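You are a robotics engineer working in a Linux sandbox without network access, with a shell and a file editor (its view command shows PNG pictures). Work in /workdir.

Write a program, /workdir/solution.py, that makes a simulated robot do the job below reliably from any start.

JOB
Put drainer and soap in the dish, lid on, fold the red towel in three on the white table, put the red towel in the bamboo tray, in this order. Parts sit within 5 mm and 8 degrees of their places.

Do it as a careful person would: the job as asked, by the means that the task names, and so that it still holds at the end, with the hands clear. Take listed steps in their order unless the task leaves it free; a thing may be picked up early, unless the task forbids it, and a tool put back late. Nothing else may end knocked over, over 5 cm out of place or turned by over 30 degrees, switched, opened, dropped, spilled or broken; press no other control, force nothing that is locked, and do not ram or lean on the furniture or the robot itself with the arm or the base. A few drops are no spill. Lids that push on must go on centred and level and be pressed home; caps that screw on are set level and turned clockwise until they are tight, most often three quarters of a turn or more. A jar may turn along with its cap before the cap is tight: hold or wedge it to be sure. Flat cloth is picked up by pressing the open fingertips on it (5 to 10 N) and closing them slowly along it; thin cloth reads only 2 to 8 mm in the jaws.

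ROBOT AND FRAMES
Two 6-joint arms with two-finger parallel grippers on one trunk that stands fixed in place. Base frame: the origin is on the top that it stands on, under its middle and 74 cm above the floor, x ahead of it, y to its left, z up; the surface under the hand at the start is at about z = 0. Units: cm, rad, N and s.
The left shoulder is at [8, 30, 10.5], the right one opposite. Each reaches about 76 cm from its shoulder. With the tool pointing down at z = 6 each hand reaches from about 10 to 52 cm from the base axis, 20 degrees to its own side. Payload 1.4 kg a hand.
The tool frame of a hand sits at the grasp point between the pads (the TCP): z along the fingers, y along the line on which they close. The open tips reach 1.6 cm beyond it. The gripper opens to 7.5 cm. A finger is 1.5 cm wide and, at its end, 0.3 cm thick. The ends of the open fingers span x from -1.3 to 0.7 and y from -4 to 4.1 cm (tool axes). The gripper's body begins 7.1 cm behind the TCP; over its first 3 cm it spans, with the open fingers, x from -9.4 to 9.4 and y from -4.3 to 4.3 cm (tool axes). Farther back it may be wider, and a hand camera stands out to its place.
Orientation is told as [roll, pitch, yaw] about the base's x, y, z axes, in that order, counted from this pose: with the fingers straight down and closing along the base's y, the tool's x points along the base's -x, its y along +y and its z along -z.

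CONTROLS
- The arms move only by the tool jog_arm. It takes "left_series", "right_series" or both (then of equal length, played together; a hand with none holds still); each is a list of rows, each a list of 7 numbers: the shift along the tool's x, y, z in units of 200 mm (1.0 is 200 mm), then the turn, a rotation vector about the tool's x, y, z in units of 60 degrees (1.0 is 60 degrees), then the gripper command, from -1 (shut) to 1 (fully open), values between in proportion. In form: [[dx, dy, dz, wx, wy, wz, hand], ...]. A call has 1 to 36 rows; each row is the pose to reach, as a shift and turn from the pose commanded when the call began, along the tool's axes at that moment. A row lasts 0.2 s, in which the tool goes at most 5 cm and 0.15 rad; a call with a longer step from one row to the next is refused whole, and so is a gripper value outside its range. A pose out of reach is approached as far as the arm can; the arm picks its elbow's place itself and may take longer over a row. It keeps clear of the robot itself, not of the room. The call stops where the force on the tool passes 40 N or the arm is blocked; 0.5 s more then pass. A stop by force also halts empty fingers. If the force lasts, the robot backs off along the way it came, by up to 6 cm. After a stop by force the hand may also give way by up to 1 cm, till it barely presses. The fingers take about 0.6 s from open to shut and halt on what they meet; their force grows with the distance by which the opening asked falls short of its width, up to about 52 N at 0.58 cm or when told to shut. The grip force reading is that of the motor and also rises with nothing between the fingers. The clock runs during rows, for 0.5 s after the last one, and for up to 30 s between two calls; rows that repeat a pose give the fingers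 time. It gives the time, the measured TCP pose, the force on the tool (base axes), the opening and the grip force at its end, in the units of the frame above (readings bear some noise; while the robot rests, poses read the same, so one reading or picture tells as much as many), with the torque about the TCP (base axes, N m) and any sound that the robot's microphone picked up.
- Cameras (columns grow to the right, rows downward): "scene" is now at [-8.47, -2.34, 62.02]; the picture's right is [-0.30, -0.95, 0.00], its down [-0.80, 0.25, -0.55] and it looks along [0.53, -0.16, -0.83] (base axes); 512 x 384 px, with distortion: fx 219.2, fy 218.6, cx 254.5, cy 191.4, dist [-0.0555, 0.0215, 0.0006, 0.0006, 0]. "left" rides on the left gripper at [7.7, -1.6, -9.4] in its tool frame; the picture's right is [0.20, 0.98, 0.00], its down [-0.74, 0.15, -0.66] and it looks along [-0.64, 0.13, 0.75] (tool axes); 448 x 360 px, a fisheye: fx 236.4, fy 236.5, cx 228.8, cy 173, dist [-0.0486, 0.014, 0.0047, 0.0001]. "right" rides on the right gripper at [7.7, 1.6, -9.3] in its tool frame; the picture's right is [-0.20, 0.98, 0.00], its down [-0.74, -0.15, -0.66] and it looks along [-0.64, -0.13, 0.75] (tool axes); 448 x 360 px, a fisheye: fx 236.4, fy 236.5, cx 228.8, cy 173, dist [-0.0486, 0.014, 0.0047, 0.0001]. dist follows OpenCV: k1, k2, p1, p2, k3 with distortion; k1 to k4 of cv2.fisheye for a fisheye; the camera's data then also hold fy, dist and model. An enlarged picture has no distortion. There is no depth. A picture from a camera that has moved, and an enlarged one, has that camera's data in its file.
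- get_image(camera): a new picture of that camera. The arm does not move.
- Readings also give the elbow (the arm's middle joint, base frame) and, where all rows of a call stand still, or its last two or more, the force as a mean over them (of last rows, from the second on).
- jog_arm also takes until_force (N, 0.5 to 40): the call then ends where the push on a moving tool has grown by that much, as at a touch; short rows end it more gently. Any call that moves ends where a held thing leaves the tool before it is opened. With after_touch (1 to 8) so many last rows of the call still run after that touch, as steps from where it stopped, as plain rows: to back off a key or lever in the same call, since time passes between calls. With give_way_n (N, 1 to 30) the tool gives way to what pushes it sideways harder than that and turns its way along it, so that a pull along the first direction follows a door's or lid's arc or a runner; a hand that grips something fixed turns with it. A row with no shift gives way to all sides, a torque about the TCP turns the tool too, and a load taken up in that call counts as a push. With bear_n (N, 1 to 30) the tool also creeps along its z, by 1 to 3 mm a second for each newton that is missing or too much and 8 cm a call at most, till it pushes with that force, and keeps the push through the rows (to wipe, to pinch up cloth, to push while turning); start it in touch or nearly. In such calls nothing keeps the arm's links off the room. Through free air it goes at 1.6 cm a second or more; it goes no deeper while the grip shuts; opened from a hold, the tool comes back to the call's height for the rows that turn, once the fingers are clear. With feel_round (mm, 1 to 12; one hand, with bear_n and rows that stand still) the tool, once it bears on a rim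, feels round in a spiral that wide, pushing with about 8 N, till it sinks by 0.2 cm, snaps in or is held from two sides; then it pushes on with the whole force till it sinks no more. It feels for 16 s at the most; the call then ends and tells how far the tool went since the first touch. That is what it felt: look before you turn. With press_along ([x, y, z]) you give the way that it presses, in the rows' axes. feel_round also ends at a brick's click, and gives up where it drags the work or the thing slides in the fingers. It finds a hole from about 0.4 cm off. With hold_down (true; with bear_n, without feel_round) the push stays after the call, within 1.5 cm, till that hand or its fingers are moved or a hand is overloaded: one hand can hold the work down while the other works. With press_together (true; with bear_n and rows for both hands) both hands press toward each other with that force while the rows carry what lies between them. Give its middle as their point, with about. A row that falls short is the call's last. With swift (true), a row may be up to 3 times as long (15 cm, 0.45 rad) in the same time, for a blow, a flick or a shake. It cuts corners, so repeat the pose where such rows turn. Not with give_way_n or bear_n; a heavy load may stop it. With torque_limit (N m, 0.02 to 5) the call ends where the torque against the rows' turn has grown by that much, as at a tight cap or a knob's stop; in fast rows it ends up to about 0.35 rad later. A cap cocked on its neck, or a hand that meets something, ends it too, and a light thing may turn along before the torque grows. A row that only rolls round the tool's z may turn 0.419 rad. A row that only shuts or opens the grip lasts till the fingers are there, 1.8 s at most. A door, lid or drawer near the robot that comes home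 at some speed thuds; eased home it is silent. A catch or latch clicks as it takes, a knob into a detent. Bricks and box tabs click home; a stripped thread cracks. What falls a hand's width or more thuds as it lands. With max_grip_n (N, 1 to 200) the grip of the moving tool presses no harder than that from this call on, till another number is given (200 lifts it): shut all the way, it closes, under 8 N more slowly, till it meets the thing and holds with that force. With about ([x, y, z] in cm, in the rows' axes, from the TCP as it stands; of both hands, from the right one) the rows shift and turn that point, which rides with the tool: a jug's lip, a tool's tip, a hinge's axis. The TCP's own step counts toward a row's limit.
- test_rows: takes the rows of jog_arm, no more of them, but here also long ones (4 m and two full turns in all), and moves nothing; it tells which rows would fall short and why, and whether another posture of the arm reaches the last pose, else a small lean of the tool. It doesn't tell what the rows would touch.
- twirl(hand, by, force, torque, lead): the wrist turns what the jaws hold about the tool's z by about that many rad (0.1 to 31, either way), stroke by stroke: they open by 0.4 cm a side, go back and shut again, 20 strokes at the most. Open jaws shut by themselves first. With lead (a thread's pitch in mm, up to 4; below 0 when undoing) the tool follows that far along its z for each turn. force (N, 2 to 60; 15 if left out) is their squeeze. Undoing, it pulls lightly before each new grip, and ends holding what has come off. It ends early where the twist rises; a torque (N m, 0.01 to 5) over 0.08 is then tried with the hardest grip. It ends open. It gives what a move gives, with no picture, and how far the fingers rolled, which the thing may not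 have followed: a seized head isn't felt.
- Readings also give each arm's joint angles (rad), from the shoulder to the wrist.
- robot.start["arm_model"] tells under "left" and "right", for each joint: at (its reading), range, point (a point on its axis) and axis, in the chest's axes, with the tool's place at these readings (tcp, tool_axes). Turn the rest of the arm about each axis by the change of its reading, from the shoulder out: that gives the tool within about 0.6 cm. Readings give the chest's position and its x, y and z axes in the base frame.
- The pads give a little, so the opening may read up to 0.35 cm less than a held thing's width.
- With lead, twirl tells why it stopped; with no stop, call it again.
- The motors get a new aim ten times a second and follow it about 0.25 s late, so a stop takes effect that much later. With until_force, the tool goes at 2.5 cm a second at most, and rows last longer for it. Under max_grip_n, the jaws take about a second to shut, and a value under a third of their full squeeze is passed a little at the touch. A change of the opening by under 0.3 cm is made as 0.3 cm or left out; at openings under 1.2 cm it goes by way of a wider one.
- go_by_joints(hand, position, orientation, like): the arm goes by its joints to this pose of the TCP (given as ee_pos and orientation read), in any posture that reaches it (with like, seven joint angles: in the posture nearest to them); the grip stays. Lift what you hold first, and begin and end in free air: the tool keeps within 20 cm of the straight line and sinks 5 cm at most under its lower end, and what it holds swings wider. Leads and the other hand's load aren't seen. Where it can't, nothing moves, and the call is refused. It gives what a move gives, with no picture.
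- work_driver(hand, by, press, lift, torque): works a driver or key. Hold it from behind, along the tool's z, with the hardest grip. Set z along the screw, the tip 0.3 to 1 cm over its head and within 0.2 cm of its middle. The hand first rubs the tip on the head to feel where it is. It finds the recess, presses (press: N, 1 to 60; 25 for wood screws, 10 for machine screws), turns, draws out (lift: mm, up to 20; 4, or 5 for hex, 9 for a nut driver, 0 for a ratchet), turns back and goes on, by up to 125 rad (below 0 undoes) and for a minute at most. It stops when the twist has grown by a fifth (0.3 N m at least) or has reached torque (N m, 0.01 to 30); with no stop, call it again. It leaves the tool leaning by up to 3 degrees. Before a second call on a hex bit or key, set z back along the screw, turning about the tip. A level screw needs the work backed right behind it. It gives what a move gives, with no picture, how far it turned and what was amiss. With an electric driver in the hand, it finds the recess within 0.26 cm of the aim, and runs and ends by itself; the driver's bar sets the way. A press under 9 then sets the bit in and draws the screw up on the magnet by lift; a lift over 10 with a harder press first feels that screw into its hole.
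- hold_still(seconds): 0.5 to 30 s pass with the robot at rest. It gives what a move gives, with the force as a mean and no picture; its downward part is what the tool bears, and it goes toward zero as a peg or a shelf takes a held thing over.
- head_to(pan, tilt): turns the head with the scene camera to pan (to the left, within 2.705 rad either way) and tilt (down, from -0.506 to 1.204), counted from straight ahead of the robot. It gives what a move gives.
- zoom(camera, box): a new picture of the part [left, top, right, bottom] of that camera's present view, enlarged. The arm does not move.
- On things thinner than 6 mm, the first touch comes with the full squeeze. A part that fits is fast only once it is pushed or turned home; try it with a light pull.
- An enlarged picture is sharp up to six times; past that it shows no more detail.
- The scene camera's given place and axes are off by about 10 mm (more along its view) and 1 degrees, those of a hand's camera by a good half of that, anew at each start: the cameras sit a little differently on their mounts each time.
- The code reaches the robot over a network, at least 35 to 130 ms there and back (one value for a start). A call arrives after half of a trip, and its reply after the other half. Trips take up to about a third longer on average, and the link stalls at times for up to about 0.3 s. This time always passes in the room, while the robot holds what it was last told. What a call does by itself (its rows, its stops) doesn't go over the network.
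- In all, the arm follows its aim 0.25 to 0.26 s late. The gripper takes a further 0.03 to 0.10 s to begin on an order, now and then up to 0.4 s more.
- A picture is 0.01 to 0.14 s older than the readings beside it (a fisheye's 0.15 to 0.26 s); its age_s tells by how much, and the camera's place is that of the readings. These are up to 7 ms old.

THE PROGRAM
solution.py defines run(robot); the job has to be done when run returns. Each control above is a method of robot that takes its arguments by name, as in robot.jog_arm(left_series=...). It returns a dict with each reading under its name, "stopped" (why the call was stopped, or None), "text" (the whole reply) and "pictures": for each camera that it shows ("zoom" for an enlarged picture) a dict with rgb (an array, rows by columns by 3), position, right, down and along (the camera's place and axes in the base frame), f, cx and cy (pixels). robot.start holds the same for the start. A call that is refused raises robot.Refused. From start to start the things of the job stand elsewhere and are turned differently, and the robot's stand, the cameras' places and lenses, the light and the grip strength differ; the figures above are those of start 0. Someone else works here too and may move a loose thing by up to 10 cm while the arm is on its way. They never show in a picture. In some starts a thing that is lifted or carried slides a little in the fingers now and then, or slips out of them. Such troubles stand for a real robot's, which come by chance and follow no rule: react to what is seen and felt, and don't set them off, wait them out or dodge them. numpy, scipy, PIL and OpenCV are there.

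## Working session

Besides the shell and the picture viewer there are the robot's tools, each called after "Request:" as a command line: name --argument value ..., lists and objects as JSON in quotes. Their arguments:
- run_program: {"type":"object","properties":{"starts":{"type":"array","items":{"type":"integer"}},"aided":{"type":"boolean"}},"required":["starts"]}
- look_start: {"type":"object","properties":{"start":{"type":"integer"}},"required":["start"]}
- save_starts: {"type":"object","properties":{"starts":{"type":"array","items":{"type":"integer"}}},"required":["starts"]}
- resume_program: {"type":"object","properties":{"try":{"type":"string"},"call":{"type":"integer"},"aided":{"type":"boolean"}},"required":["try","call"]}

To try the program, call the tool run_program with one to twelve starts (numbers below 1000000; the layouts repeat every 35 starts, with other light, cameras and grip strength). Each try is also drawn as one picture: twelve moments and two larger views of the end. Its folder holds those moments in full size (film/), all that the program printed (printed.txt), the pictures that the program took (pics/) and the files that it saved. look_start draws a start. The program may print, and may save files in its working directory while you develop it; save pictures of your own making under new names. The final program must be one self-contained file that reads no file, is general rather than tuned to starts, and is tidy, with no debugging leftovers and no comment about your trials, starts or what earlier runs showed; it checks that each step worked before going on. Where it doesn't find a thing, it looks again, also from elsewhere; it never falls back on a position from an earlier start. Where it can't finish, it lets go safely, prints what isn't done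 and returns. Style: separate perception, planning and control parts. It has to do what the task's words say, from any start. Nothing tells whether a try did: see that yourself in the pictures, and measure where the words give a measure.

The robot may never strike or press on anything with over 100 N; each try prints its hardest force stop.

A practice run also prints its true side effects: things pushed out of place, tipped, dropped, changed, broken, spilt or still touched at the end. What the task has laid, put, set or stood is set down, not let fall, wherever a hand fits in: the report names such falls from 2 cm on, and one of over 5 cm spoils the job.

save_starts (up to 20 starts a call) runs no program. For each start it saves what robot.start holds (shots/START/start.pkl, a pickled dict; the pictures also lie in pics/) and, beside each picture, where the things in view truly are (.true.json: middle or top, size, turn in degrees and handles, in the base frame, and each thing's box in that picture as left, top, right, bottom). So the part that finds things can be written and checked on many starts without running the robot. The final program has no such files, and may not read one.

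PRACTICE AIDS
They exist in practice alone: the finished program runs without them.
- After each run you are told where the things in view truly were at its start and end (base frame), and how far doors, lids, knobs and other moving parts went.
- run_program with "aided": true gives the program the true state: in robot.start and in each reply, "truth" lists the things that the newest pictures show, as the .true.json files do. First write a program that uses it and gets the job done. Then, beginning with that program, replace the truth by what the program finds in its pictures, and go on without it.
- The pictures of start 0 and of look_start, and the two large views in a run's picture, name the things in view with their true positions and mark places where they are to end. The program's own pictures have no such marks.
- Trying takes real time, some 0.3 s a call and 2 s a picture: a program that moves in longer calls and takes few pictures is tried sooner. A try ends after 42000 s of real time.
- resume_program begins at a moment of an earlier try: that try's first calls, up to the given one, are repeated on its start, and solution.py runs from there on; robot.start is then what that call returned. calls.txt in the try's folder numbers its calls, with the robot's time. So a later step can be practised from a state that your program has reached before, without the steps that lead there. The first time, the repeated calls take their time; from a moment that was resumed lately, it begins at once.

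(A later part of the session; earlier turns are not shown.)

```bash
cd /workdir && ls && wc -l dev/src/* dev/exp/* && cat dev/exp/p1.py
```

```text
__pycache__
dev
pics
runs
shots
solution.py
start0
    23 dev/src/10_head.py
   221 dev/src/20_geom.py
   116 dev/src/30_control.py
   279 dev/src/40_percep.py
   183 dev/src/42_things.py
   120 dev/src/44_scene.py
    38 dev/src/45_towel.py
   124 dev/src/50_plan.py
   178 dev/src/52_plan_parts.py
   247 dev/src/60_job.py
   118 dev/exp/c2.py
    38 dev/exp/c3.py
    58 dev/exp/cl.py
    22 dev/exp/e1.py
    78 dev/exp/e10.py
    40 dev/exp/e2.py
    13 dev/exp/e3.py
     9 dev/exp/e4.py
    18 dev/exp/e5.py
    27 dev/exp/e6.py
    16 dev/exp/e7.py
    96 dev/exp/e8.py
    55 dev/exp/e9.py
    34 dev/exp/oldplan.py
     4 dev/exp/p1.py
  2155 total
@guarded
def run(robot):
    place=Workplace(robot); place.begin(); place.survey((TRAY, DISH, LID, SOAP, DRAINER)); A=Assembly(place)
    for shape in A.ORDER: A.install(shape)
```

```bash
cd /workdir && cat dev/src/10_head.py dev/src/20_geom.py dev/src/30_control.py
```

```text
"""Assemble the soap dish, fold the towel in three and lay it in the tray.

Lengths are in cm and angles in rad, in the robot's base frame. A pose is a pair (position, rotation matrix).
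The file has five parts: geometry, control, perception, planning and the job itself.
"""
import itertools
from dataclasses import dataclass, field, replace

import cv2
import numpy as np
from scipy import ndimage
from scipy.optimize import least_squares
from scipy.spatial.transform import Rotation

HANDS = ("left", "right")
SIDE = {"left": 1.0, "right": -1.0}
UP = np.array([0.0, 0.0, 1.0])


class Failed(Exception):
    """A step did not work out."""


# ======================================================================================================================
# Geometry and the model of the arms
# ======================================================================================================================

DOWN = np.diag([-1.0, 1.0, -1.0])
OPEN = 7.5
TIP = np.array([0.1, 0.0, 1.6])
SHOULDER_HEIGHT, SHOULDER_OUT = 10.48, 2.0
UPPER_ARM, FOREARM, WRIST, ELBOW_BEND = 26.4, 25.23, 7.4, 0.2403
WRIST_TO_TCP = np.array([4.41, 0.0, 16.63])
LIMITS = np.array([[-2.58, 3.02], [-1.536, 2.059], [0.5, 3.054], [-1.536, 1.536], [0.035, 3.107], [-2.059, 2.059]])
DEAD_BAND = np.array([0.006, 0.013, 0.010, 0.011, 0.002, 0.006])
PARKED = np.array([0.0, -0.62, 1.42, 1.0, np.pi / 2, 0.0])
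LOOKOUT = np.array([0.0, 0.1, 1.25, 1.5, np.pi / 2, 0.0])
POLE_RADIUS = 2.2

# Spheres that cover an arm: link (0 base, 1 upper arm, 2 forearm, 3 wrist, 4 tool), place in its frame, radius.
ARM_SPHERES = np.array([
    [0, 0, 0, 2, 6], [0, 0, 0, 6, 5.9], [0, 1.9, 0, 9.1, 5.9], [0, 0, 7, 0, 3], [0, 1.3, -7.7, 1.1, 4.7],
    [1, 0, 0, 5.5, 4.8], [1, 0, 0, 14, 3.6], [1, 0, 0, 21, 4.4], [1, 0, 0, 26.4, 5],
    [2, -3, -1.5, 6, 4.3], [2, -2.1, 0.5, 12, 3], [2, -2, 0.5, 17, 2.8], [2, -1.8, 0.5, 22, 2.6],
    [3, -0.6, -1, -0.4, 3.5], [3, -0.6, -1, 5.6, 3], [3, -7.4, 0, 7.2, 3.1],
    [4, -4.4, 0, -14.3, 3.2], [4, -4.4, 0, -10, 3.2], [4, -8.4, 4, -8.5, 2], [4, -8.4, -4, -8.5, 2],
    [4, -0.8, 3.3, -8.3, 1.9], [4, -0.8, -3.3, -8.3, 1.9], [4, 3.5, -0.8, -10.5, 1.3], [4, 7.9, -1.7, -10.5, 2.2]])
LINK = ARM_SPHERES[:, 0].astype(int)
RADII = ARM_SPHERES[:, 4]
OWN_BODY = np.flatnonzero((LINK == 0) | ((LINK == 1) & (ARM_SPHERES[:, 3] < 18)))
OWN_HAND = np.flatnonzero(LINK >= 3)


def turn_about(axis, angle):
    """Rotation matrices about a base axis (0, 1, 2) for an angle or an array of them."""
    angle = np.asarray(angle, float)
    first, second = (axis + 1) % 3, (axis + 2) % 3
    out = np.zeros(angle.shape + (3, 3))
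    out[..., axis, axis] = 1.0
    out[..., first, first] = out[..., second, second] = np.cos(angle)
    out[..., second, first] = np.sin(angle)
    out[..., first, second] = -np.sin(angle)
    return out


def rotation_vector(rot):
    return Rotation.from_matrix(rot).as_rotvec()


def rotation_matrix(vector):
    return Rotation.from_rotvec(vector).as_matrix()


def unit(vector):
    return np.asarray(vector, float) / np.linalg.norm(vector, axis=-1, keepdims=True)


def heading(vector):
    return np.arctan2(vector[..., 1], vector[..., 0])


def direction(angle):
    return np.stack([np.cos(angle), np.sin(angle)], -1)


def normal(vector):
    """A plane vector turned left by a right angle."""
    return np.stack([-vector[..., 1], vector[..., 0]], -1)


def wrap(angle, period=2 * np.pi):
    return (angle + period / 2) % period - period / 2


def at_height(xy, z):
    xy = np.asarray(xy, float)[..., :2]
    return np.concatenate([xy, np.broadcast_to(z, xy.shape[:-1])[..., None]], -1)


def tool_axes(yaw, tilt=0.0, toward=None):
    """The fingers down and turned by yaw, then swung up by tilt so that they point to the heading `toward`."""
    toward = yaw if toward is None else toward
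    return turn_about(2, toward) @ turn_about(1, -np.asarray(tilt)) @ turn_about(2, np.asarray(yaw) - toward) @ DOWN


def standing(xy, yaw, height=0.0):
    return at_height(xy, height), turn_about(2, yaw)


def yaw_of(pose):
    return heading(pose[1][..., 0])


def placed(points, pose):
    return pose[0] + points @ pose[1].T


def compose(outer, inner):
    return placed(inner[0], outer), outer[1] @ inner[1]


def inverted(pose):
    return -pose[0] @ pose[1], pose[1].T


def raised(pose, by):
    return pose[0] + by * UP, pose[1]


def distance(first, second):
    """How far apart two places are, seen from above."""
    return np.linalg.norm(np.asarray(first, float)[..., :2] - np.asarray(second, float)[..., :2], axis=-1)


def square_grid(centre, half, step):
    line = np.arange(-half, half + step / 2, step)
    return np.asarray(centre, float)[:2] + np.stack(np.meshgrid(line, line), -1)


def blend(first, second, share):
    """The pose that lies this share of the way from the first to the second."""
    turn = rotation_vector(first[1].T @ second[1])
    return first[0] + (second[0] - first[0]) * share, first[1] @ rotation_matrix(turn * share)


def tip_of(pose):
    """The point between the fingertips."""
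    return pose[0] + pose[1] @ TIP


def tcp_for(tip, rot):
    return np.asarray(tip, float) - rot @ TIP


def arm_base(hand):
    return np.array([6.0, 30.0 * SIDE[hand], 0.0])


def bearing(hand, point):
    return heading(np.asarray(point, float)[..., :2] - arm_base(hand)[:2])


def link_frames(hand, joints):
    """Origins and axes of the five links, the tool last, for one set of joint angles or an array of them."""
    q = np.moveaxis(np.asarray(joints, float), -1, 0)
    base = turn_about(2, -SIDE[hand] * q[0])
    upper = base @ turn_about(1, q[1])
    fore = base @ turn_about(1, q[1] + q[2] - ELBOW_BEND)
    wrist = base @ turn_about(1, q[1] + q[2] + q[3])
    tool = wrist @ turn_about(0, -SIDE[hand] * (q[4] - np.pi / 2)) @ turn_about(2, -SIDE[hand] * q[5])
    shoulder = arm_base(hand) + SHOULDER_HEIGHT * UP + SHOULDER_OUT * base[..., 0]
    elbow = shoulder + UPPER_ARM * upper[..., 2]
    hinge = elbow + FOREARM * fore[..., 2]
    tcp = hinge + WRIST * wrist[..., 2] + tool @ WRIST_TO_TCP
    origins = np.stack([np.broadcast_to(arm_base(hand), tcp.shape), shoulder, elbow, hinge, tcp], -2)
    return origins, np.stack([base, upper, fore, wrist, tool], -3)


def forward(hand, joints):
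    origins, axes = link_frames(hand, joints)
    return origins[..., 4, :], axes[..., 4, :, :]


def inverse(hand, position, rot):
    """Joint angles (elbow up) for one pose or an array of them; NaN where the arm is too short."""
    wrist = position - rot @ WRIST_TO_TCP - arm_base(hand) - SHOULDER_HEIGHT * UP
    azimuth = heading(wrist)
    local = turn_about(2, -azimuth) @ rot
    pitch = np.arctan2(local[..., 0, 2], local[..., 2, 2]) % (2 * np.pi)
    sideways = -np.arcsin(np.clip(local[..., 1, 2], -1, 1))
    roll = np.arctan2(local[..., 1, 0], local[..., 1, 1])
    out = np.hypot(wrist[..., 0], wrist[..., 1]) - SHOULDER_OUT - WRIST * np.sin(pitch)
    up = wrist[..., 2] - WRIST * np.cos(pitch)
    cosine = (out ** 2 + up ** 2 - UPPER_ARM ** 2 - FOREARM ** 2) / (2 * UPPER_ARM * FOREARM)
    cosine = np.where(np.abs(cosine) <= 1, cosine, np.nan)
    elbow = np.arccos(cosine)
    shoulder = np.arctan2(out, up) - np.arctan2(FOREARM * np.sin(elbow), UPPER_ARM + FOREARM * cosine)
    return np.stack([-SIDE[hand] * azimuth, shoulder, elbow + ELBOW_BEND, pitch - shoulder - elbow - ELBOW_BEND,
                     np.pi / 2 - SIDE[hand] * sideways, -SIDE[hand] * roll], -1)


def joint_room(joints):
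    """How far the joints are from their nearest end; negative where the pose is out of reach."""
    return np.nan_to_num(np.minimum(joints - LIMITS[:, 0], LIMITS[:, 1] - joints).min(-1), nan=-1.0)


def leaning(hand, pose, by):
    """The pose with the fingers swung outward, away from the arm's base."""
    return pose[0], rotation_matrix(-by * at_height(normal(direction(bearing(hand, pose[0]))), 0.0)) @ pose[1]


def reaching(hand, pose, most_lean):
    """Joint angles for a pose, with the tool leaning outward as little as it has to; None if that is too much."""
    options = (inverse(hand, *leaning(hand, pose, lean)) for lean in np.arange(0, most_lean + 1e-6, 0.02))
    return next((joints for joints in options if joint_room(joints) > 0.02), None)


def arm_spheres(hand, joints, opening=0.0):
    """Centres and radii of spheres that cover the arm; the last eight are the fingers, the very last two their tips."""
    origins, axes = link_frames(hand, np.nan_to_num(joints))
    half = opening / 2
    fingers = np.array([[x, side * (half + y), z, radius] for x, y, z, radius in
                        ((-2.6, 1.0, -5.5, 1.7), (-1.5, 0.7, -3.0, 1.3), (-0.7, 0.4, -0.8, 1.0), (-0.3, 0.1, 0.9, 0.7))
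                        for side in (-1, 1)])
    places = np.vstack([ARM_SPHERES[:, 1:4] * [1, SIDE[hand], 1], fingers[:, :3]])
    links = np.append(LINK, [4] * len(fingers))
    centres = origins[..., links, :] + np.einsum("...kab,kb->...ka", axes[..., links, :, :], places)
    return centres, np.append(RADII, fingers[:, 3])


def sphere_gap(first, second):
    apart = np.linalg.norm(first[0][..., :, None, :] - second[0][..., None, :, :], axis=-1)
    return (apart - first[1][:, None] - second[1]).min((-1, -2))


def own_gap(spheres):
    """The least gap between an arm's hand and its own base, and between the arm and the camera pole."""
    centres, radii = spheres
    hand = np.append(OWN_HAND, np.arange(len(RADII), len(radii)))
    to_base = sphere_gap((centres[..., hand, :], radii[hand]), (centres[..., OWN_BODY, :], radii[OWN_BODY]))
    pole = np.where(centres[..., 2] - radii < 4, 5.0, POLE_RADIUS)
    return np.minimum(to_base, (np.hypot(centres[..., 0], centres[..., 1]) - radii - pole).min(-1))


# ======================================================================================================================
# Control
# ======================================================================================================================

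class Arms:
    """Moves the arms along paths of poses and keeps track of the pose and opening that each one was last told."""

    ROWS, ROW_SHIFT, ROW_TURN = 36, 4.9, 0.147
    SWING = np.array([0.7, 1, 1, 1, 1, 0.7])

    def __init__(self, robot):
        self.robot = robot
        self.reading = robot.start
        self.aim = {hand: self.pose(hand) for hand in HANDS}
        self.opening = {hand: OPEN if self.width(hand) > 1 else 0.0 for hand in HANDS}

    def pose(self, hand):
        turned = Rotation.from_euler("xyz", self.reading[f"{hand}_orientation"]).as_matrix()
        return np.array(self.reading[f"{hand}_ee_pos"], float), turned @ DOWN

    def joints(self, hand):
        return np.delete(self.reading[f"{hand}_joint angles"], 2)

    def width(self, hand):
        return self.reading[f"{hand}_width"]

    def call(self, control, **arguments):
        reply = getattr(self.robot, control)(**arguments)
        if "left_ee_pos" in reply:
            self.reading = reply
        return reply

    def steps(self, paths, shift, turn):
        """Cuts paths of equal length into rows that both hands can play together."""
        rows = {hand: [] for hand in paths}
        last = {hand: (*self.aim[hand], self.opening[hand]) for hand in paths}
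        for points in zip(*paths.values()):
            goals = {hand: (np.asarray(p[0], float), p[1], p[2] if len(p) > 2 else last[hand][2])
                     for hand, p in zip(paths, points)}
            count = max(max(np.linalg.norm(goal[0] - last[hand][0]) / shift,
                            np.linalg.norm(rotation_vector(last[hand][1].T @ goal[1])) / turn, 1)
                        for hand, goal in goals.items())
            count = int(np.ceil(count))
            for hand, goal in goals.items():
                rows[hand] += [(*blend(last[hand], goal, (k + 1) / count), goal[2]) for k in range(count)]
            last = goals
        return rows

    def eased(self, hand, rows):
        """The rows with a start and a stop that take one swing of the hanging towel, and so don't set it swinging."""
        rows = [(*self.aim[hand], rows[0][2])] + rows
        progress = np.cumsum(np.convolve(np.ones(len(rows) - 1), self.SWING / self.SWING.sum()))
        index = np.minimum(progress.astype(int), len(rows) - 2)
        return [(*blend(rows[k], rows[k + 1], share), rows[k + 1][2]) for k, share in zip(index, progress - index)]

    def follow(self, paths, shift=ROW_SHIFT, turn=ROW_TURN, ease=False, **options):
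        """Plays paths of (position, rotation[, opening]); tells whether they were played to the end."""
        rows = self.steps(paths, shift, turn)
        if ease:
            rows = {hand: self.eased(hand, series) for hand, series in rows.items()}
        for first in range(0, len(next(iter(rows.values()))), self.ROWS):
            chunk = {hand: series[first:first + self.ROWS] for hand, series in rows.items()}
            before = {hand: self.joints(hand) for hand in chunk}
            series = {f"{hand}_series": [self.encode(hand, *row) for row in chunk[hand]] for hand in chunk}
            reply = self.call("jog_arm", **series, **options)
            cut_short = bool(reply["stopped"]) or "out of reach" in reply["text"]
            for hand in chunk:
                if not cut_short:
                    self.aim[hand], self.opening[hand] = chunk[hand][-1][:2], chunk[hand][-1][2]
                elif "on the row's line" in (reply["stopped"] or ""):
                    self.rest_on_path(hand, [(*self.aim[hand], self.opening[hand])] + chunk[hand])
                else:
                    self.opening[hand] = chunk[hand][0][2]
                    self.resync(hand, before[hand])
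            if cut_short:
                return False
        return True

    def encode(self, hand, position, rot, opening):
        start, axes = self.aim[hand]
        row = [*(axes.T @ (position - start) / 20), *(rotation_vector(axes.T @ rot) / (np.pi / 3)),
               np.clip(2 * opening / OPEN - 1, -1, 1)]
        return [float(value) for value in row]

    def rest_on_path(self, hand, rows):
        """After a touch the command lies on the path, as far along as the tool got."""
        points = [(*blend(a, b, share), b[2]) for a, b in zip(rows, rows[1:]) for share in np.linspace(0, 1, 8)]
        nearest = min(points, key=lambda point: np.linalg.norm(point[0] - self.pose(hand)[0]))
        self.aim[hand], self.opening[hand] = nearest[:2], nearest[2]

    def resync(self, hand, earlier_joints):
        """Works out the command from the readings: a joint trails it by its friction, the way that it last moved."""
        joints = self.joints(hand)
        self.aim[hand] = forward(hand, joints + DEAD_BAND * np.clip((joints - earlier_joints) / 0.01, -1, 1))

    def go(self, goals, **options):
        return self.follow({hand: [goal] for hand, goal in goals.items()}, **options)

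    def shift(self, hand, by, **options):
        return self.go({hand: (self.aim[hand][0] + by, self.aim[hand][1])}, **options)

    def set_jaws(self, hands, opening, **options):
        return self.go({hand: (*self.aim[hand], opening) for hand in hands}, **options)

    def overshoot(self, hand, pose):
        """The command that brings the readings to this pose in spite of the joints' friction."""
        joints = reaching(hand, pose, 0.16)
        if joints is None:
            raise Failed(f"the {hand} hand cannot reach its aim")
        return (*forward(hand, joints + DEAD_BAND * np.clip((joints - self.joints(hand)) / 0.004, -1, 1)), *pose[2:])

    def settle(self, goals, shift=2.0, **options):
        """A short, straight move that ends with the readings, rather than the command, at the goals."""
        return self.go({hand: self.overshoot(hand, goal) for hand, goal in goals.items()}, shift=shift, **options)
```

```bash
cd /workdir && cat dev/src/40_percep.py dev/src/42_things.py
```

```text
# ======================================================================================================================
# Perception: cameras and colours
# ======================================================================================================================

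@dataclass
class View:
    """A picture with its camera.

    The columns of `axes` are the picture's right, its down and the line of sight; `hidden` marks the robot itself.
    """
    rgb: np.ndarray
    position: np.ndarray
    axes: np.ndarray
    matrix: np.ndarray
    distortion: np.ndarray
    fisheye: bool
    hidden: np.ndarray = False

    @classmethod
    def of(cls, picture):
        matrix = np.array([[picture["f"], 0, picture["cx"]], [0, picture.get("fy", picture["f"]), picture["cy"]],
                           [0, 0, 1.0]])
        axes = Rotation.from_matrix(np.array([picture["right"], picture["down"], picture["along"]]).T).as_matrix()
        return cls(np.asarray(picture["rgb"]), np.array(picture["position"], float), axes, matrix,
                   np.array(picture.get("dist", np.zeros(5)), float), picture.get("model") == "fisheye")

    def moved(self, correction):
        """The same picture from a camera that is shifted and turned by six numbers in its own axes."""
        return replace(self, position=self.position + self.axes @ correction[:3],
                       axes=self.axes @ rotation_matrix(correction[3:]))

    def project(self, points):
        local = (np.asarray(points, float) - self.position) @ self.axes
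        across = np.maximum(np.hypot(local[..., 0], local[..., 1]), 1e-9)
        if self.fisheye:
            angle = np.arctan2(across, local[..., 2])
            flat = local[..., :2] * (angle * np.polyval([*self.distortion[::-1], 1], angle ** 2) / across)[..., None]
        else:
            k1, k2, p1, p2, k3 = self.distortion
            x, y = np.moveaxis(local[..., :2] / np.maximum(local[..., 2:], 1e-3), -1, 0)
            r2 = x * x + y * y
            gain = np.polyval([k3, k2, k1, 1], np.minimum(r2, 3.0))
            flat = np.stack([x * gain + 2 * p1 * x * y + p2 * (r2 + 2 * x * x),
                             y * gain + 2 * p2 * x * y + p1 * (r2 + 2 * y * y)], -1)
        return flat * self.matrix[[0, 1], [0, 1]] + self.matrix[:2, 2]

    def rays(self, pixels):
        pixels = np.asarray(pixels, float)
        flat = (pixels - self.matrix[:2, 2]) / self.matrix[[0, 1], [0, 1]]
        if self.fisheye:
            angle = radius = np.maximum(np.linalg.norm(flat, axis=-1, keepdims=True), 1e-9)
            for _ in range(6):
                angle = radius / np.polyval([*self.distortion[::-1], 1], angle ** 2)
            local = np.concatenate([flat / radius * np.sin(angle), np.cos(angle)], -1)
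        else:
            if self.distortion.any():
                flat = cv2.undistortPoints(pixels.reshape(-1, 1, 2), self.matrix, self.distortion).reshape(flat.shape)
            local = unit(at_height(flat, 1.0))
        return local @ self.axes.T

    def on_plane(self, pixels, height):
        """Where the pixels' rays meet the level plane at this height."""
        rays = self.rays(pixels)
        return self.position + rays * ((height - self.position[2]) / np.minimum(rays[..., 2], -1e-3))[..., None]

    def sees(self, points, border=2):
        pixels = self.project(points)
        ahead = (np.asarray(points, float) - self.position) @ self.axes[:, 2] > 0.5
        return ahead & np.all((pixels >= border) & (pixels < np.array(self.rgb.shape[1::-1]) - 1 - border), -1)


def sample(image, pixels):
    """Interpolated values of an image at an array of pixel places."""
    pixels = np.asarray(pixels, np.float32)
    grid = pixels.reshape(-1, pixels.shape[-2], 2) if pixels.ndim > 1 else pixels.reshape(1, 1, 2)
    values = cv2.remap(image, grid, None, cv2.INTER_LINEAR, borderMode=cv2.BORDER_REPLICATE)
    return values.reshape(pixels.shape[:-1] + image.shape[2:])


def scale_at(view, point):
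    """Pixels to a centimetre."""
    return np.linalg.norm(view.project(point + 0.1 * view.axes[:, 0]) - view.project(point)) * 10


def hull_mask(view, groups, margin=0.0):
    """The pixels inside the convex hull of any of these groups of pixels, or within a margin of it."""
    mask = np.zeros(view.rgb.shape[:2], np.uint8)
    for pixels in groups:
        hull = cv2.convexHull(np.clip(np.round(pixels), -4000, 4000).astype(np.int32).reshape(-1, 2))
        cv2.fillPoly(mask, [hull], 1)
        cv2.polylines(mask, [hull], True, 1, 1 + int(2 * margin))
    return mask.astype(bool)


# Each material's hue, how far that may stray (degrees), and its least saturation in the shade and in glare.
COLOURS = {"red": (6, 14, 0.38, 0.32), "wood": (35, 13, 0.29, 0.16), "teal": (176, 30, 0.12, 0.12),
           "purple": (276, 42, 0.12, 0.12)}
FINGERTIP = np.array([0.48, 0.17, 1.6])
FINGER = np.array([[0.55, 0, 1.6], [0.55, 0.35, 1.6], [-0.6, 0, 1.6], [0.6, 0, -1], [-1.3, 0, -1], [0.5, 2.4, -5],
                   [0.5, 2.6, -7], [0.3, 0, -7], [-4, 0, -7], [-4, 2.6, -7], [-0.3, 1.3, -2]])
PLATE_HOLES = np.array([[4, 21, 0.1], [8, 21, 0.1], [4, 25, 0.1], [8, 25, 0.1], [4, 35, 0.1], [4, 39, 0.1]])


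def white_point(rgb):
    """The colour of the bright, nearly grey surfaces in a picture, with a mean of one."""
    pixels = rgb[::3, ::3].reshape(-1, 3).astype(np.float32)
    high, low = pixels.max(1), pixels.min(1)
    pixels = pixels[(high < 250) & (low > 0.55 * high) & (low > 40)]
    if len(pixels) < 200:
        return None
    pixels = pixels[pixels.sum(1) >= np.percentile(pixels.sum(1), 60)]
    return np.median(pixels / pixels.mean(1, keepdims=True), 0)


def balanced(rgb, white):
    """The picture as floats without its colour cast; burnt-out pixels stay white."""
    rgb = rgb.astype(np.float32)
    burnt = np.clip((rgb.max(-1, keepdims=True) - 240) / 15, 0, 1) * (rgb.min(-1, keepdims=True) > 190)
    return (rgb / white * (1 - burnt) + rgb.max(-1, keepdims=True) * burnt).astype(np.float32) / 255


def colour_strength(rgb, material):
    """How much each pixel looks like the material, from 0 to 1."""
    hue, spread, *saturations = COLOURS[material]
    hsv = cv2.cvtColor(cv2.GaussianBlur(rgb, (0, 0), 0.8), cv2.COLOR_RGB2HSV)
    saturation = np.interp(hsv[..., 2], (0.55, 0.85), saturations).astype(np.float32)
    by_hue = 0.5 + (spread - np.abs(wrap(hsv[..., 0] - hue, 360))) / (0.6 * spread)
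    by_saturation = 0.5 + (hsv[..., 1] - saturation) / np.minimum(1.2 * saturation, 0.2)
    by_chroma = hsv[..., 1] * hsv[..., 2] / 0.045 - 0.5
    return np.clip(np.minimum(np.minimum(by_hue, by_saturation), by_chroma), 0, 1)


def colour_mask(rgb, material):
    return colour_strength(rgb, material) > 0.5


def fingertips(pose, opening):
    """The two corners of the fingers that stand out farthest in the hand's own picture."""
    return pose[0] + (FINGERTIP + [0, opening / 2, 0]) * [[1, -1, 1], [1, 1, 1]] @ pose[1].T


def find_fingertip(brightness, guess):
    """The apex of the dark finger that reaches up to about this pixel, or None where the contrast is poor."""
    zoom, (left, top) = 4, np.round(guess).astype(int) - (28, 24)
    window = cv2.resize(brightness[top:top + 64, left:left + 56], None, fx=zoom, fy=zoom, interpolation=cv2.INTER_CUBIC)
    dark, bright = np.percentile(window, 6), np.percentile(window[:40 * zoom], 30)
    if bright < 1.7 * dark + 0.06:
        return None
    labels, _ = ndimage.label(window < (1.2 * dark + 0.8 * bright) / 2)
    at_foot = np.bincount(labels[-1], minlength=2)[1:]
    rows, columns = np.nonzero(labels == at_foot.argmax() + 1)
    if not at_foot.any() or rows.min() == 0:
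        return None
    apex = rows < rows.min() + 2 * zoom
    return (np.array([columns[apex].mean(), rows.min()]) + 0.5) / zoom - 0.5 + (left, top)


def mount_correction(view, tips, brightness):
    """The shift of a hand's camera that puts the fingertips where its picture shows them, or None."""
    found = [find_fingertip(brightness, pixel) for pixel in view.project(tips)]
    if any(pixel is None for pixel in found):
        return None
    spread = np.array([0.3, 0.3, 0.75, 0.008, 0.008, 0.008])
    fit = least_squares(lambda x: np.append((view.moved(x * spread).project(tips) - found).ravel() / 0.5, x), np.zeros(6))
    return fit.x * spread if fit.cost < 14 else None


def find_holes(view, holes):
    """Pairs of a base plate's hole and the pixel at which a close-up shows it."""
    brightness = cv2.GaussianBlur(view.rgb.max(-1), (0, 0), 1.0)
    size = np.linalg.norm(view.project(holes[0] + [0, 0.55, 0]) - view.project(holes[0]))
    plate = cv2.morphologyEx(brightness, cv2.MORPH_OPEN, np.ones((int(2 * size), int(2 * size))))
    table = np.percentile(brightness, 80)
    labels, count = ndimage.label((brightness - plate > 0.35 * (table - plate)) & (plate < 0.62 * table))
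    spots = []
    for index, box in enumerate(ndimage.find_objects(labels), 1):
        rows, columns = np.nonzero(labels[box] == index)
        extent = np.array([np.ptp(columns), np.ptp(rows)]) + 1
        if extent.min() > 0.7 * size and extent.max() < 1.5 * size and len(rows) > 0.65 * extent.prod():
            spots.append((columns.mean() + box[1].start, rows.mean() + box[0].start))
    if not spots:
        return []
    offsets = np.array(spots)[None] - view.project(holes)[:, None]
    misses = np.linalg.norm(offsets[None] - offsets.reshape(-1, 1, 1, 2), axis=-1)
    votes = (misses.min(2) < 1.2 * size).sum(1) - np.linalg.norm(offsets.reshape(-1, 2), axis=1) / (7 * size)
    misses = misses[votes.argmax()]
    return [(hole, spots[row.argmin()]) for hole, row in zip(holes, misses) if row.min() < 1.2 * size]


def scene_correction(whole, close_ups):
    """The shift of the scene camera that puts the holes of the base plates where the close-ups show them, or None."""
    holes, pixels = [], []
    for hand, view in close_ups.items():
        found = find_holes(view, PLATE_HOLES * [1, SIDE[hand], 1])
        if len(found) < 3:
            return None
        holes += [hole for hole, _ in found]
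        pixels += [whole.project(view.on_plane(pixel, 0.0)) for _, pixel in found]
    spread = np.array([0.6, 0.6, 0.9, 0.011, 0.011, 0.011])
    holes, pixels = np.array(holes), np.array(pixels)
    while len(holes) >= 6:
        fit = least_squares(lambda x: np.append((whole.moved(x * spread).project(holes) - pixels).ravel() / 0.08, x),
                            np.zeros(6))
        misses = np.linalg.norm(fit.fun[:-6].reshape(-1, 2), axis=1)
        if misses.max() < 4:
            return fit.x * spread
        holes, pixels = np.delete(holes, misses.argmax(), 0), np.delete(pixels, misses.argmax(), 0)
    return None


def robot_mask(view, camera, arms):
    """The part of a picture that the robot hides."""
    if camera in HANDS:
        fingers = [placed((FINGER + [0, arms.width(camera) / 2, 0]) * [1, side, 1], arms.pose(camera)) for side in (-1, 1)]
        unlit = ndimage.binary_opening(view.rgb.max(-1) < 0.1, iterations=4)
        return hull_mask(view, [view.project(finger) for finger in fingers], 3) | ndimage.binary_dilation(unlit, iterations=4)
    groups = []
    for hand in HANDS:
        for centre, radius in list(zip(*arm_spheres(hand, arms.joints(hand), arms.width(hand))))[5:]:
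            ray = unit(centre - view.position)
            if ray @ view.axes[:, 2] > 0.5:
                across = unit(np.cross(ray, view.axes[:, 1]))
                ring = direction(np.arange(0, 6.2, 0.52)) @ np.stack([across, np.cross(ray, across)])
                groups.append(view.project(centre + radius * ring))
    return hull_mask(view, groups)


class Eyes:
    """Takes pictures, and gives them free of colour cast and with the cameras' places corrected."""

    def __init__(self, arms):
        self.arms = arms
        self.white = {camera: np.ones(3) for camera in ("scene", *HANDS)}
        self.correction = {camera: np.zeros(6) for camera in self.white}
        self.mounts = {hand: [] for hand in HANDS}
        for camera, picture in arms.reading.get("pictures", {}).items():
            self.develop(camera, picture)

    def develop(self, camera, picture):
        view = View.of(picture)
        white = white_point(view.rgb)
        if white is not None:
            self.white[camera] = white
        view.rgb = balanced(view.rgb, self.white[camera])
        if camera in HANDS and self.arms.opening[camera] == OPEN and len(self.mounts[camera]) < 5:
            tips = fingertips(self.arms.pose(camera), self.arms.width(camera))
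            mount = mount_correction(view, tips, view.rgb.max(-1))
            if mount is not None:
                self.mounts[camera].append(mount)
                self.correction[camera] = np.median(self.mounts[camera], 0)
        return self.corrected(camera, view)

    def corrected(self, camera, view):
        view = view.moved(self.correction[camera])
        return replace(view, hidden=robot_mask(view, camera, self.arms))

    def look(self, camera):
        return self.develop(camera, self.arms.call("get_image", camera=camera)["pictures"][camera])

    def enlarge(self, camera, whole, points):
        """A close-up that holds these points; `whole` is a picture of that camera from where it is now."""
        pixels = whole.project(np.reshape(points, (-1, 3)))
        frame = np.array(whole.rgb.shape[1::-1], float)
        size = frame * np.clip((np.ptp(pixels, axis=0) / frame).max(), 1 / 6, 0.98)
        corner = np.clip((pixels.min(0) + pixels.max(0) - size) / 2, 0, frame - size - 0.01)
        reply = self.arms.call("zoom", camera=camera, box=[float(value) for value in (*corner, *(corner + size))])
        view = View.of(reply["pictures"]["zoom"])
        view.rgb = balanced(view.rgb, self.white[camera])
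        return self.corrected(camera, view)

    def calibrate_scene(self):
        """Corrects the scene camera's place by the base plates, which have to be in view."""
        self.correction["scene"] = np.zeros(6)
        whole = self.look("scene")
        plates = {hand: self.enlarge("scene", whole, arm_base(hand) + [[-6, -13, 0], [6, 13, 0]]) for hand in HANDS}
        correction = scene_correction(whole, plates)
        if correction is not None:
            self.correction["scene"] = correction
        return correction is not None
# ======================================================================================================================
# Perception: rigid things
# ======================================================================================================================

def rounded_ring(half_length, half_width, radius, height):
    angles = np.radians(np.arange(0, 91, 15)[None] + np.arange(0, 360, 90)[:, None])
    corners = np.array([[1, 1], [-1, 1], [-1, -1], [1, -1]]) * (half_length - radius, half_width - radius)
    return at_height((corners[:, None] + radius * direction(angles)).reshape(-1, 2), height)


def bulged_ring(half_length, half_width, power, height):
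    rays = direction(np.radians(np.arange(0, 360, 7.5)))
    return at_height(rays / np.linalg.norm(rays, power, axis=1, keepdims=True) * (half_length, half_width), height)


class Shape:
    """A thing as the convex hull of some rings. Its origin is the middle of its foot, and x runs along its length.

    Below `mirrors` its sides show the table rather than their own colour.
    """

    def __init__(self, name, material, height, rings, mirrors=-1.0):
        self.name, self.material, self.height, self.mirrors = name, material, height, mirrors
        self.points = np.concatenate(rings)
        self.half = self.points[:, :2].max(0)


DISH = Shape("dish", "teal", 1.3, [bulged_ring(6.17, 4.56, 4.9, 0.1), bulged_ring(6.2, 4.59, 4.9, 0.3),
                                   rounded_ring(5.05, 3.45, 1.65, 1.2)])
DRAINER = Shape("drainer", "wood", 1.3, [rounded_ring(4.2, 2.6, 0.1, height) for height in (0.55, 1.3)])
SOAP = Shape("soap", "purple", 1.9, [rounded_ring(3.1 - inset, 2.0 - inset, 0.6 - inset, height)
                                     for inset, height in ((0.3, 0.08), (0, 0.55), (0, 1.35), (0.3, 1.82))])
LID = Shape("lid", "teal", 6.3, [rounded_ring(5.67 - inset, 4.07 - inset, 2.1 - inset, height)
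                                 for inset, height in ((0, 0), (0, 3.6), (0.13, 4.0), (0.6, 4.2))], mirrors=3.0)
TRAY = Shape("tray", "wood", 2.8, [rounded_ring(18.5 - inset, 12.5 - inset, 1.6 - inset, height)
                                   for inset, height in ((0.2, 0), (0, 0.4), (0, 2.6), (0.2, 2.8))])
TABLE_HALF = np.array([69.0, 35.0])
SEAT = {DRAINER: 0.6, SOAP: 1.9, LID: 0.5}


def outline(view, shape, pose, count=96):
    """Evenly spaced points of the thing's outline as this camera sees it, in the thing's own frame."""
    rays = placed(shape.points, pose) - view.position
    along = unit(rays.mean(0))
    right = unit(np.cross(view.axes[:, 1], along))
    flat = rays @ np.stack([right, np.cross(along, right)], 1) / (rays @ along)[:, None]
    hull = cv2.convexHull(flat.astype(np.float32), returnPoints=False)[:, 0]
    hull = np.append(hull, hull[0])
    length = np.append(0, np.cumsum(np.linalg.norm(np.diff(flat[hull], axis=0), axis=1)))
    marks = np.linspace(0, length[-1], count, endpoint=False)
    return np.stack([np.interp(marks, length, column) for column in shape.points[hull].T], 1)


def silhouette(view, shape, pose, margin=0.0):
    pixels = view.project(placed(outline(view, shape, pose, 48), pose))
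    return hull_mask(view, [pixels], margin * scale_at(view, pose[0]))


def material_map(view, shape):
    """Where the picture shows the thing's material, with its slots filled in."""
    strength = colour_strength(view.rgb, shape.material)
    if shape is DRAINER:
        slot = int(0.45 * view.matrix[0, 0] / (view.position[2] / max(-view.axes[2, 2], 0.6))) | 1
        strength = cv2.morphologyEx(strength, cv2.MORPH_CLOSE, cv2.getStructuringElement(cv2.MORPH_ELLIPSE, (slot + 2,) * 2))
    return strength


def edges_near(rgb, strength, hidden, pixels, reach):
    """For the points of an outline: the outward normal, the edge's place, whether there is one, and whether that is unknown.

    The edge is the steepest change of colour close to where the material ends.
    """
    outward = -normal(unit(np.roll(pixels, -1, 0) - np.roll(pixels, 1, 0)))
    along = np.linspace(-1.4, 1.4, 57) * reach
    places = pixels[:, None] + outward[:, None] * along[:, None]
    step = along[1] - along[0]
    blur = max(1.0 / step, 1.0)
    profile = sample(strength, places)
    fall = -ndimage.gaussian_filter1d(profile, blur, axis=1, order=1) * blur * 2.5
    beyond = np.maximum.accumulate(ndimage.uniform_filter1d(profile, 5, axis=1)[:, ::-1], 1)[:, ::-1]
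    beyond = beyond[:, np.minimum(np.arange(57) + int(3 * blur) + 2, 56)]
    best = (fall * (1.05 - beyond) * (np.abs(along) <= reach)).argmax(1)
    change = np.linalg.norm(ndimage.gaussian_filter1d(sample(rgb, places), blur, axis=1, order=1), axis=-1)
    weight = ((change + 1e-4) * np.exp(-((along - along[best, None]) / max(2.5, step)) ** 2)) ** 6
    edges = pixels + outward * (weight @ along / weight.sum(1))[:, None]
    inside = np.all((edges > 3) & (edges < np.array(strength.shape[::-1]) - 4), 1)
    found, within = fall[np.arange(len(pixels)), best] > 0.2, sample(rgb, pixels - 3 * outward)
    washed_out = ~found & ((within.min(-1) > 0.93) | (within.max(-1) < 0.17))
    return outward, edges, found, (sample(hidden, edges) > 0.1) | (sample(hidden, pixels) > 0.1) | ~inside | washed_out


def shifted(pose, change):
    return pose[0] + change[:3], rotation_matrix(change[3:]) @ pose[1]


ON_TABLE = np.array([5, 5, 1e-3, 1e-4, 1e-4, 1])


def fit_outline(view, shape, pose, spread=ON_TABLE, hidden=False, reaches=(1.2, 0.6, 0.3, 0.25)):
    """The pose near this one in which the outline lies on the picture's edges.

    Also gives the share of the outline's visible part that agrees, and the share of it that is visible.
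    """
    strength, hidden = material_map(view, shape), (view.hidden | hidden).astype(np.float32)
    change = np.zeros(6)
    for reach in reaches:
        now = shifted(pose, change * spread)
        points = outline(view, shape, now)
        scale = scale_at(view, now[0])
        outward, edges, found, unknown = edges_near(view.rgb, strength, hidden, view.project(placed(points, now)),
                                                    max(reach * scale, 2.5))
        unknown |= points[:, 2] < shape.mirrors
        found, noise = found & ~unknown, max(0.03, 0.006 * shape.half[0]) * scale + 0.5

        def misses(x):
            return ((view.project(placed(points, shifted(pose, x * spread))) - edges) * outward).sum(1)

        def costs(x):
            error = misses(x)[found] / (noise + 0.25 * (reach - reaches[-1]) * scale)
            return np.append(np.sign(error) * np.sqrt(np.log1p(error ** 2)) * 0.6, x)

        change = least_squares(costs, change, method="lm", diff_step=1e-4, xtol=1e-4).x
    agrees = found & (np.abs(misses(change)) < 2 * noise)
    return shifted(pose, change * spread), agrees.sum() / max((~unknown).sum(), 1), (~unknown).mean()


def search_outline(view, shape, pose, reach, turns=(0.0,), hidden=False):
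    """The pose, slid sideways by up to `reach` and turned, whose outline best parts the material from what is round it."""
    strength, known = material_map(view, shape), (~(view.hidden | hidden)).astype(np.float32)
    band = 0.09 * shape.half[0] + 0.1
    slides = at_height(square_grid((0, 0), reach, band * 0.8).reshape(-1, 2), 0.0)
    best = (-np.inf, pose)
    for turn in turns:
        turned = (pose[0], turn_about(2, turn) @ pose[1])
        points = outline(view, shape, turned, 40)
        pixels = view.project(placed(points, turned))
        outward = -normal(unit(np.roll(pixels, -1, 0) - np.roll(pixels, 1, 0))) * band * scale_at(view, pose[0])
        keep = points[:, 2] >= shape.mirrors
        pixels = view.project(placed(points[keep], turned) + slides[:, None])
        inner, outer = pixels - outward[keep], pixels + outward[keep]
        weight = sample(known, inner) * sample(known, outer)
        scores = ((sample(strength, inner) - sample(strength, outer)) * weight).sum(1) / (weight.sum(1) + 20)
        if scores.max() > best[0]:
            best = (scores.max(), (pose[0] + slides[scores.argmax()], turned[1]))
    return best[1], best[0]


def find_table(view):
    """The pose of the table top: the rectangle that is brighter than its surroundings all along its edge."""
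    length, width = (2 * TABLE_HALF).astype(int)
    white = np.log(view.rgb.min(-1) + 0.05)
    known = (view.rgb.max(-1) > 0.15) & ~colour_mask(view.rgb, "red") & ~colour_mask(view.rgb, "teal")
    best = (-np.inf, None)
    for yaw in np.radians(np.arange(0, 180, 1.0)):
        grid = placed(at_height(square_grid((0, 0), 120, 1.0), 0.0), standing((25, 10), yaw))
        pixels = view.project(grid)
        values, seen = sample(white, pixels), sample(known.astype(np.float32), pixels) * view.sees(grid)
        score = 0.0
        for axis, span, gap in ((0, length, width), (1, width, length)):
            rise = np.clip(np.roll(values, -1, axis) - np.roll(values, 1, axis), -0.25, 0.25)
            rise *= np.roll(seen, -1, axis) * np.roll(seen, 1, axis)
            rise = ndimage.uniform_filter1d(rise, span, 1 - axis, mode="constant") * span
            score += ndimage.shift(rise, np.eye(2)[axis] * gap / 2, order=0)
            score -= ndimage.shift(rise, -np.eye(2)[axis] * gap / 2, order=0)
        if score.max() > best[0]:
            best = (score.max(), standing(grid.reshape(-1, 3)[score.argmax()], yaw))
    return best[1]


def table_margin(table, points):
    """How far inside the table's edge the points are."""
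    local = (np.asarray(points, float)[..., :2] - table[0][:2]) @ table[1][:2, :2]
    return (TABLE_HALF - np.abs(local)).min(-1)


def patches(view, table, material, size, height, without=False):
    """The places on the table where most of a material lies within about `size`, the best first."""
    grid = at_height(square_grid((35, 10), 85, 0.5), height)
    strength = colour_strength(view.rgb, material) * ~(view.hidden | without)
    amount = sample(strength.astype(np.float32), view.project(grid)) * view.sees(grid) * (table_margin(table, grid) > -1)
    amount = cv2.GaussianBlur(amount, (0, 0), size)
    peaks = (amount == ndimage.maximum_filter(amount, int(3 * size) | 1)) & (amount > 0.1)
    return grid[peaks][np.argsort(-amount[peaks])][:, :2]
```

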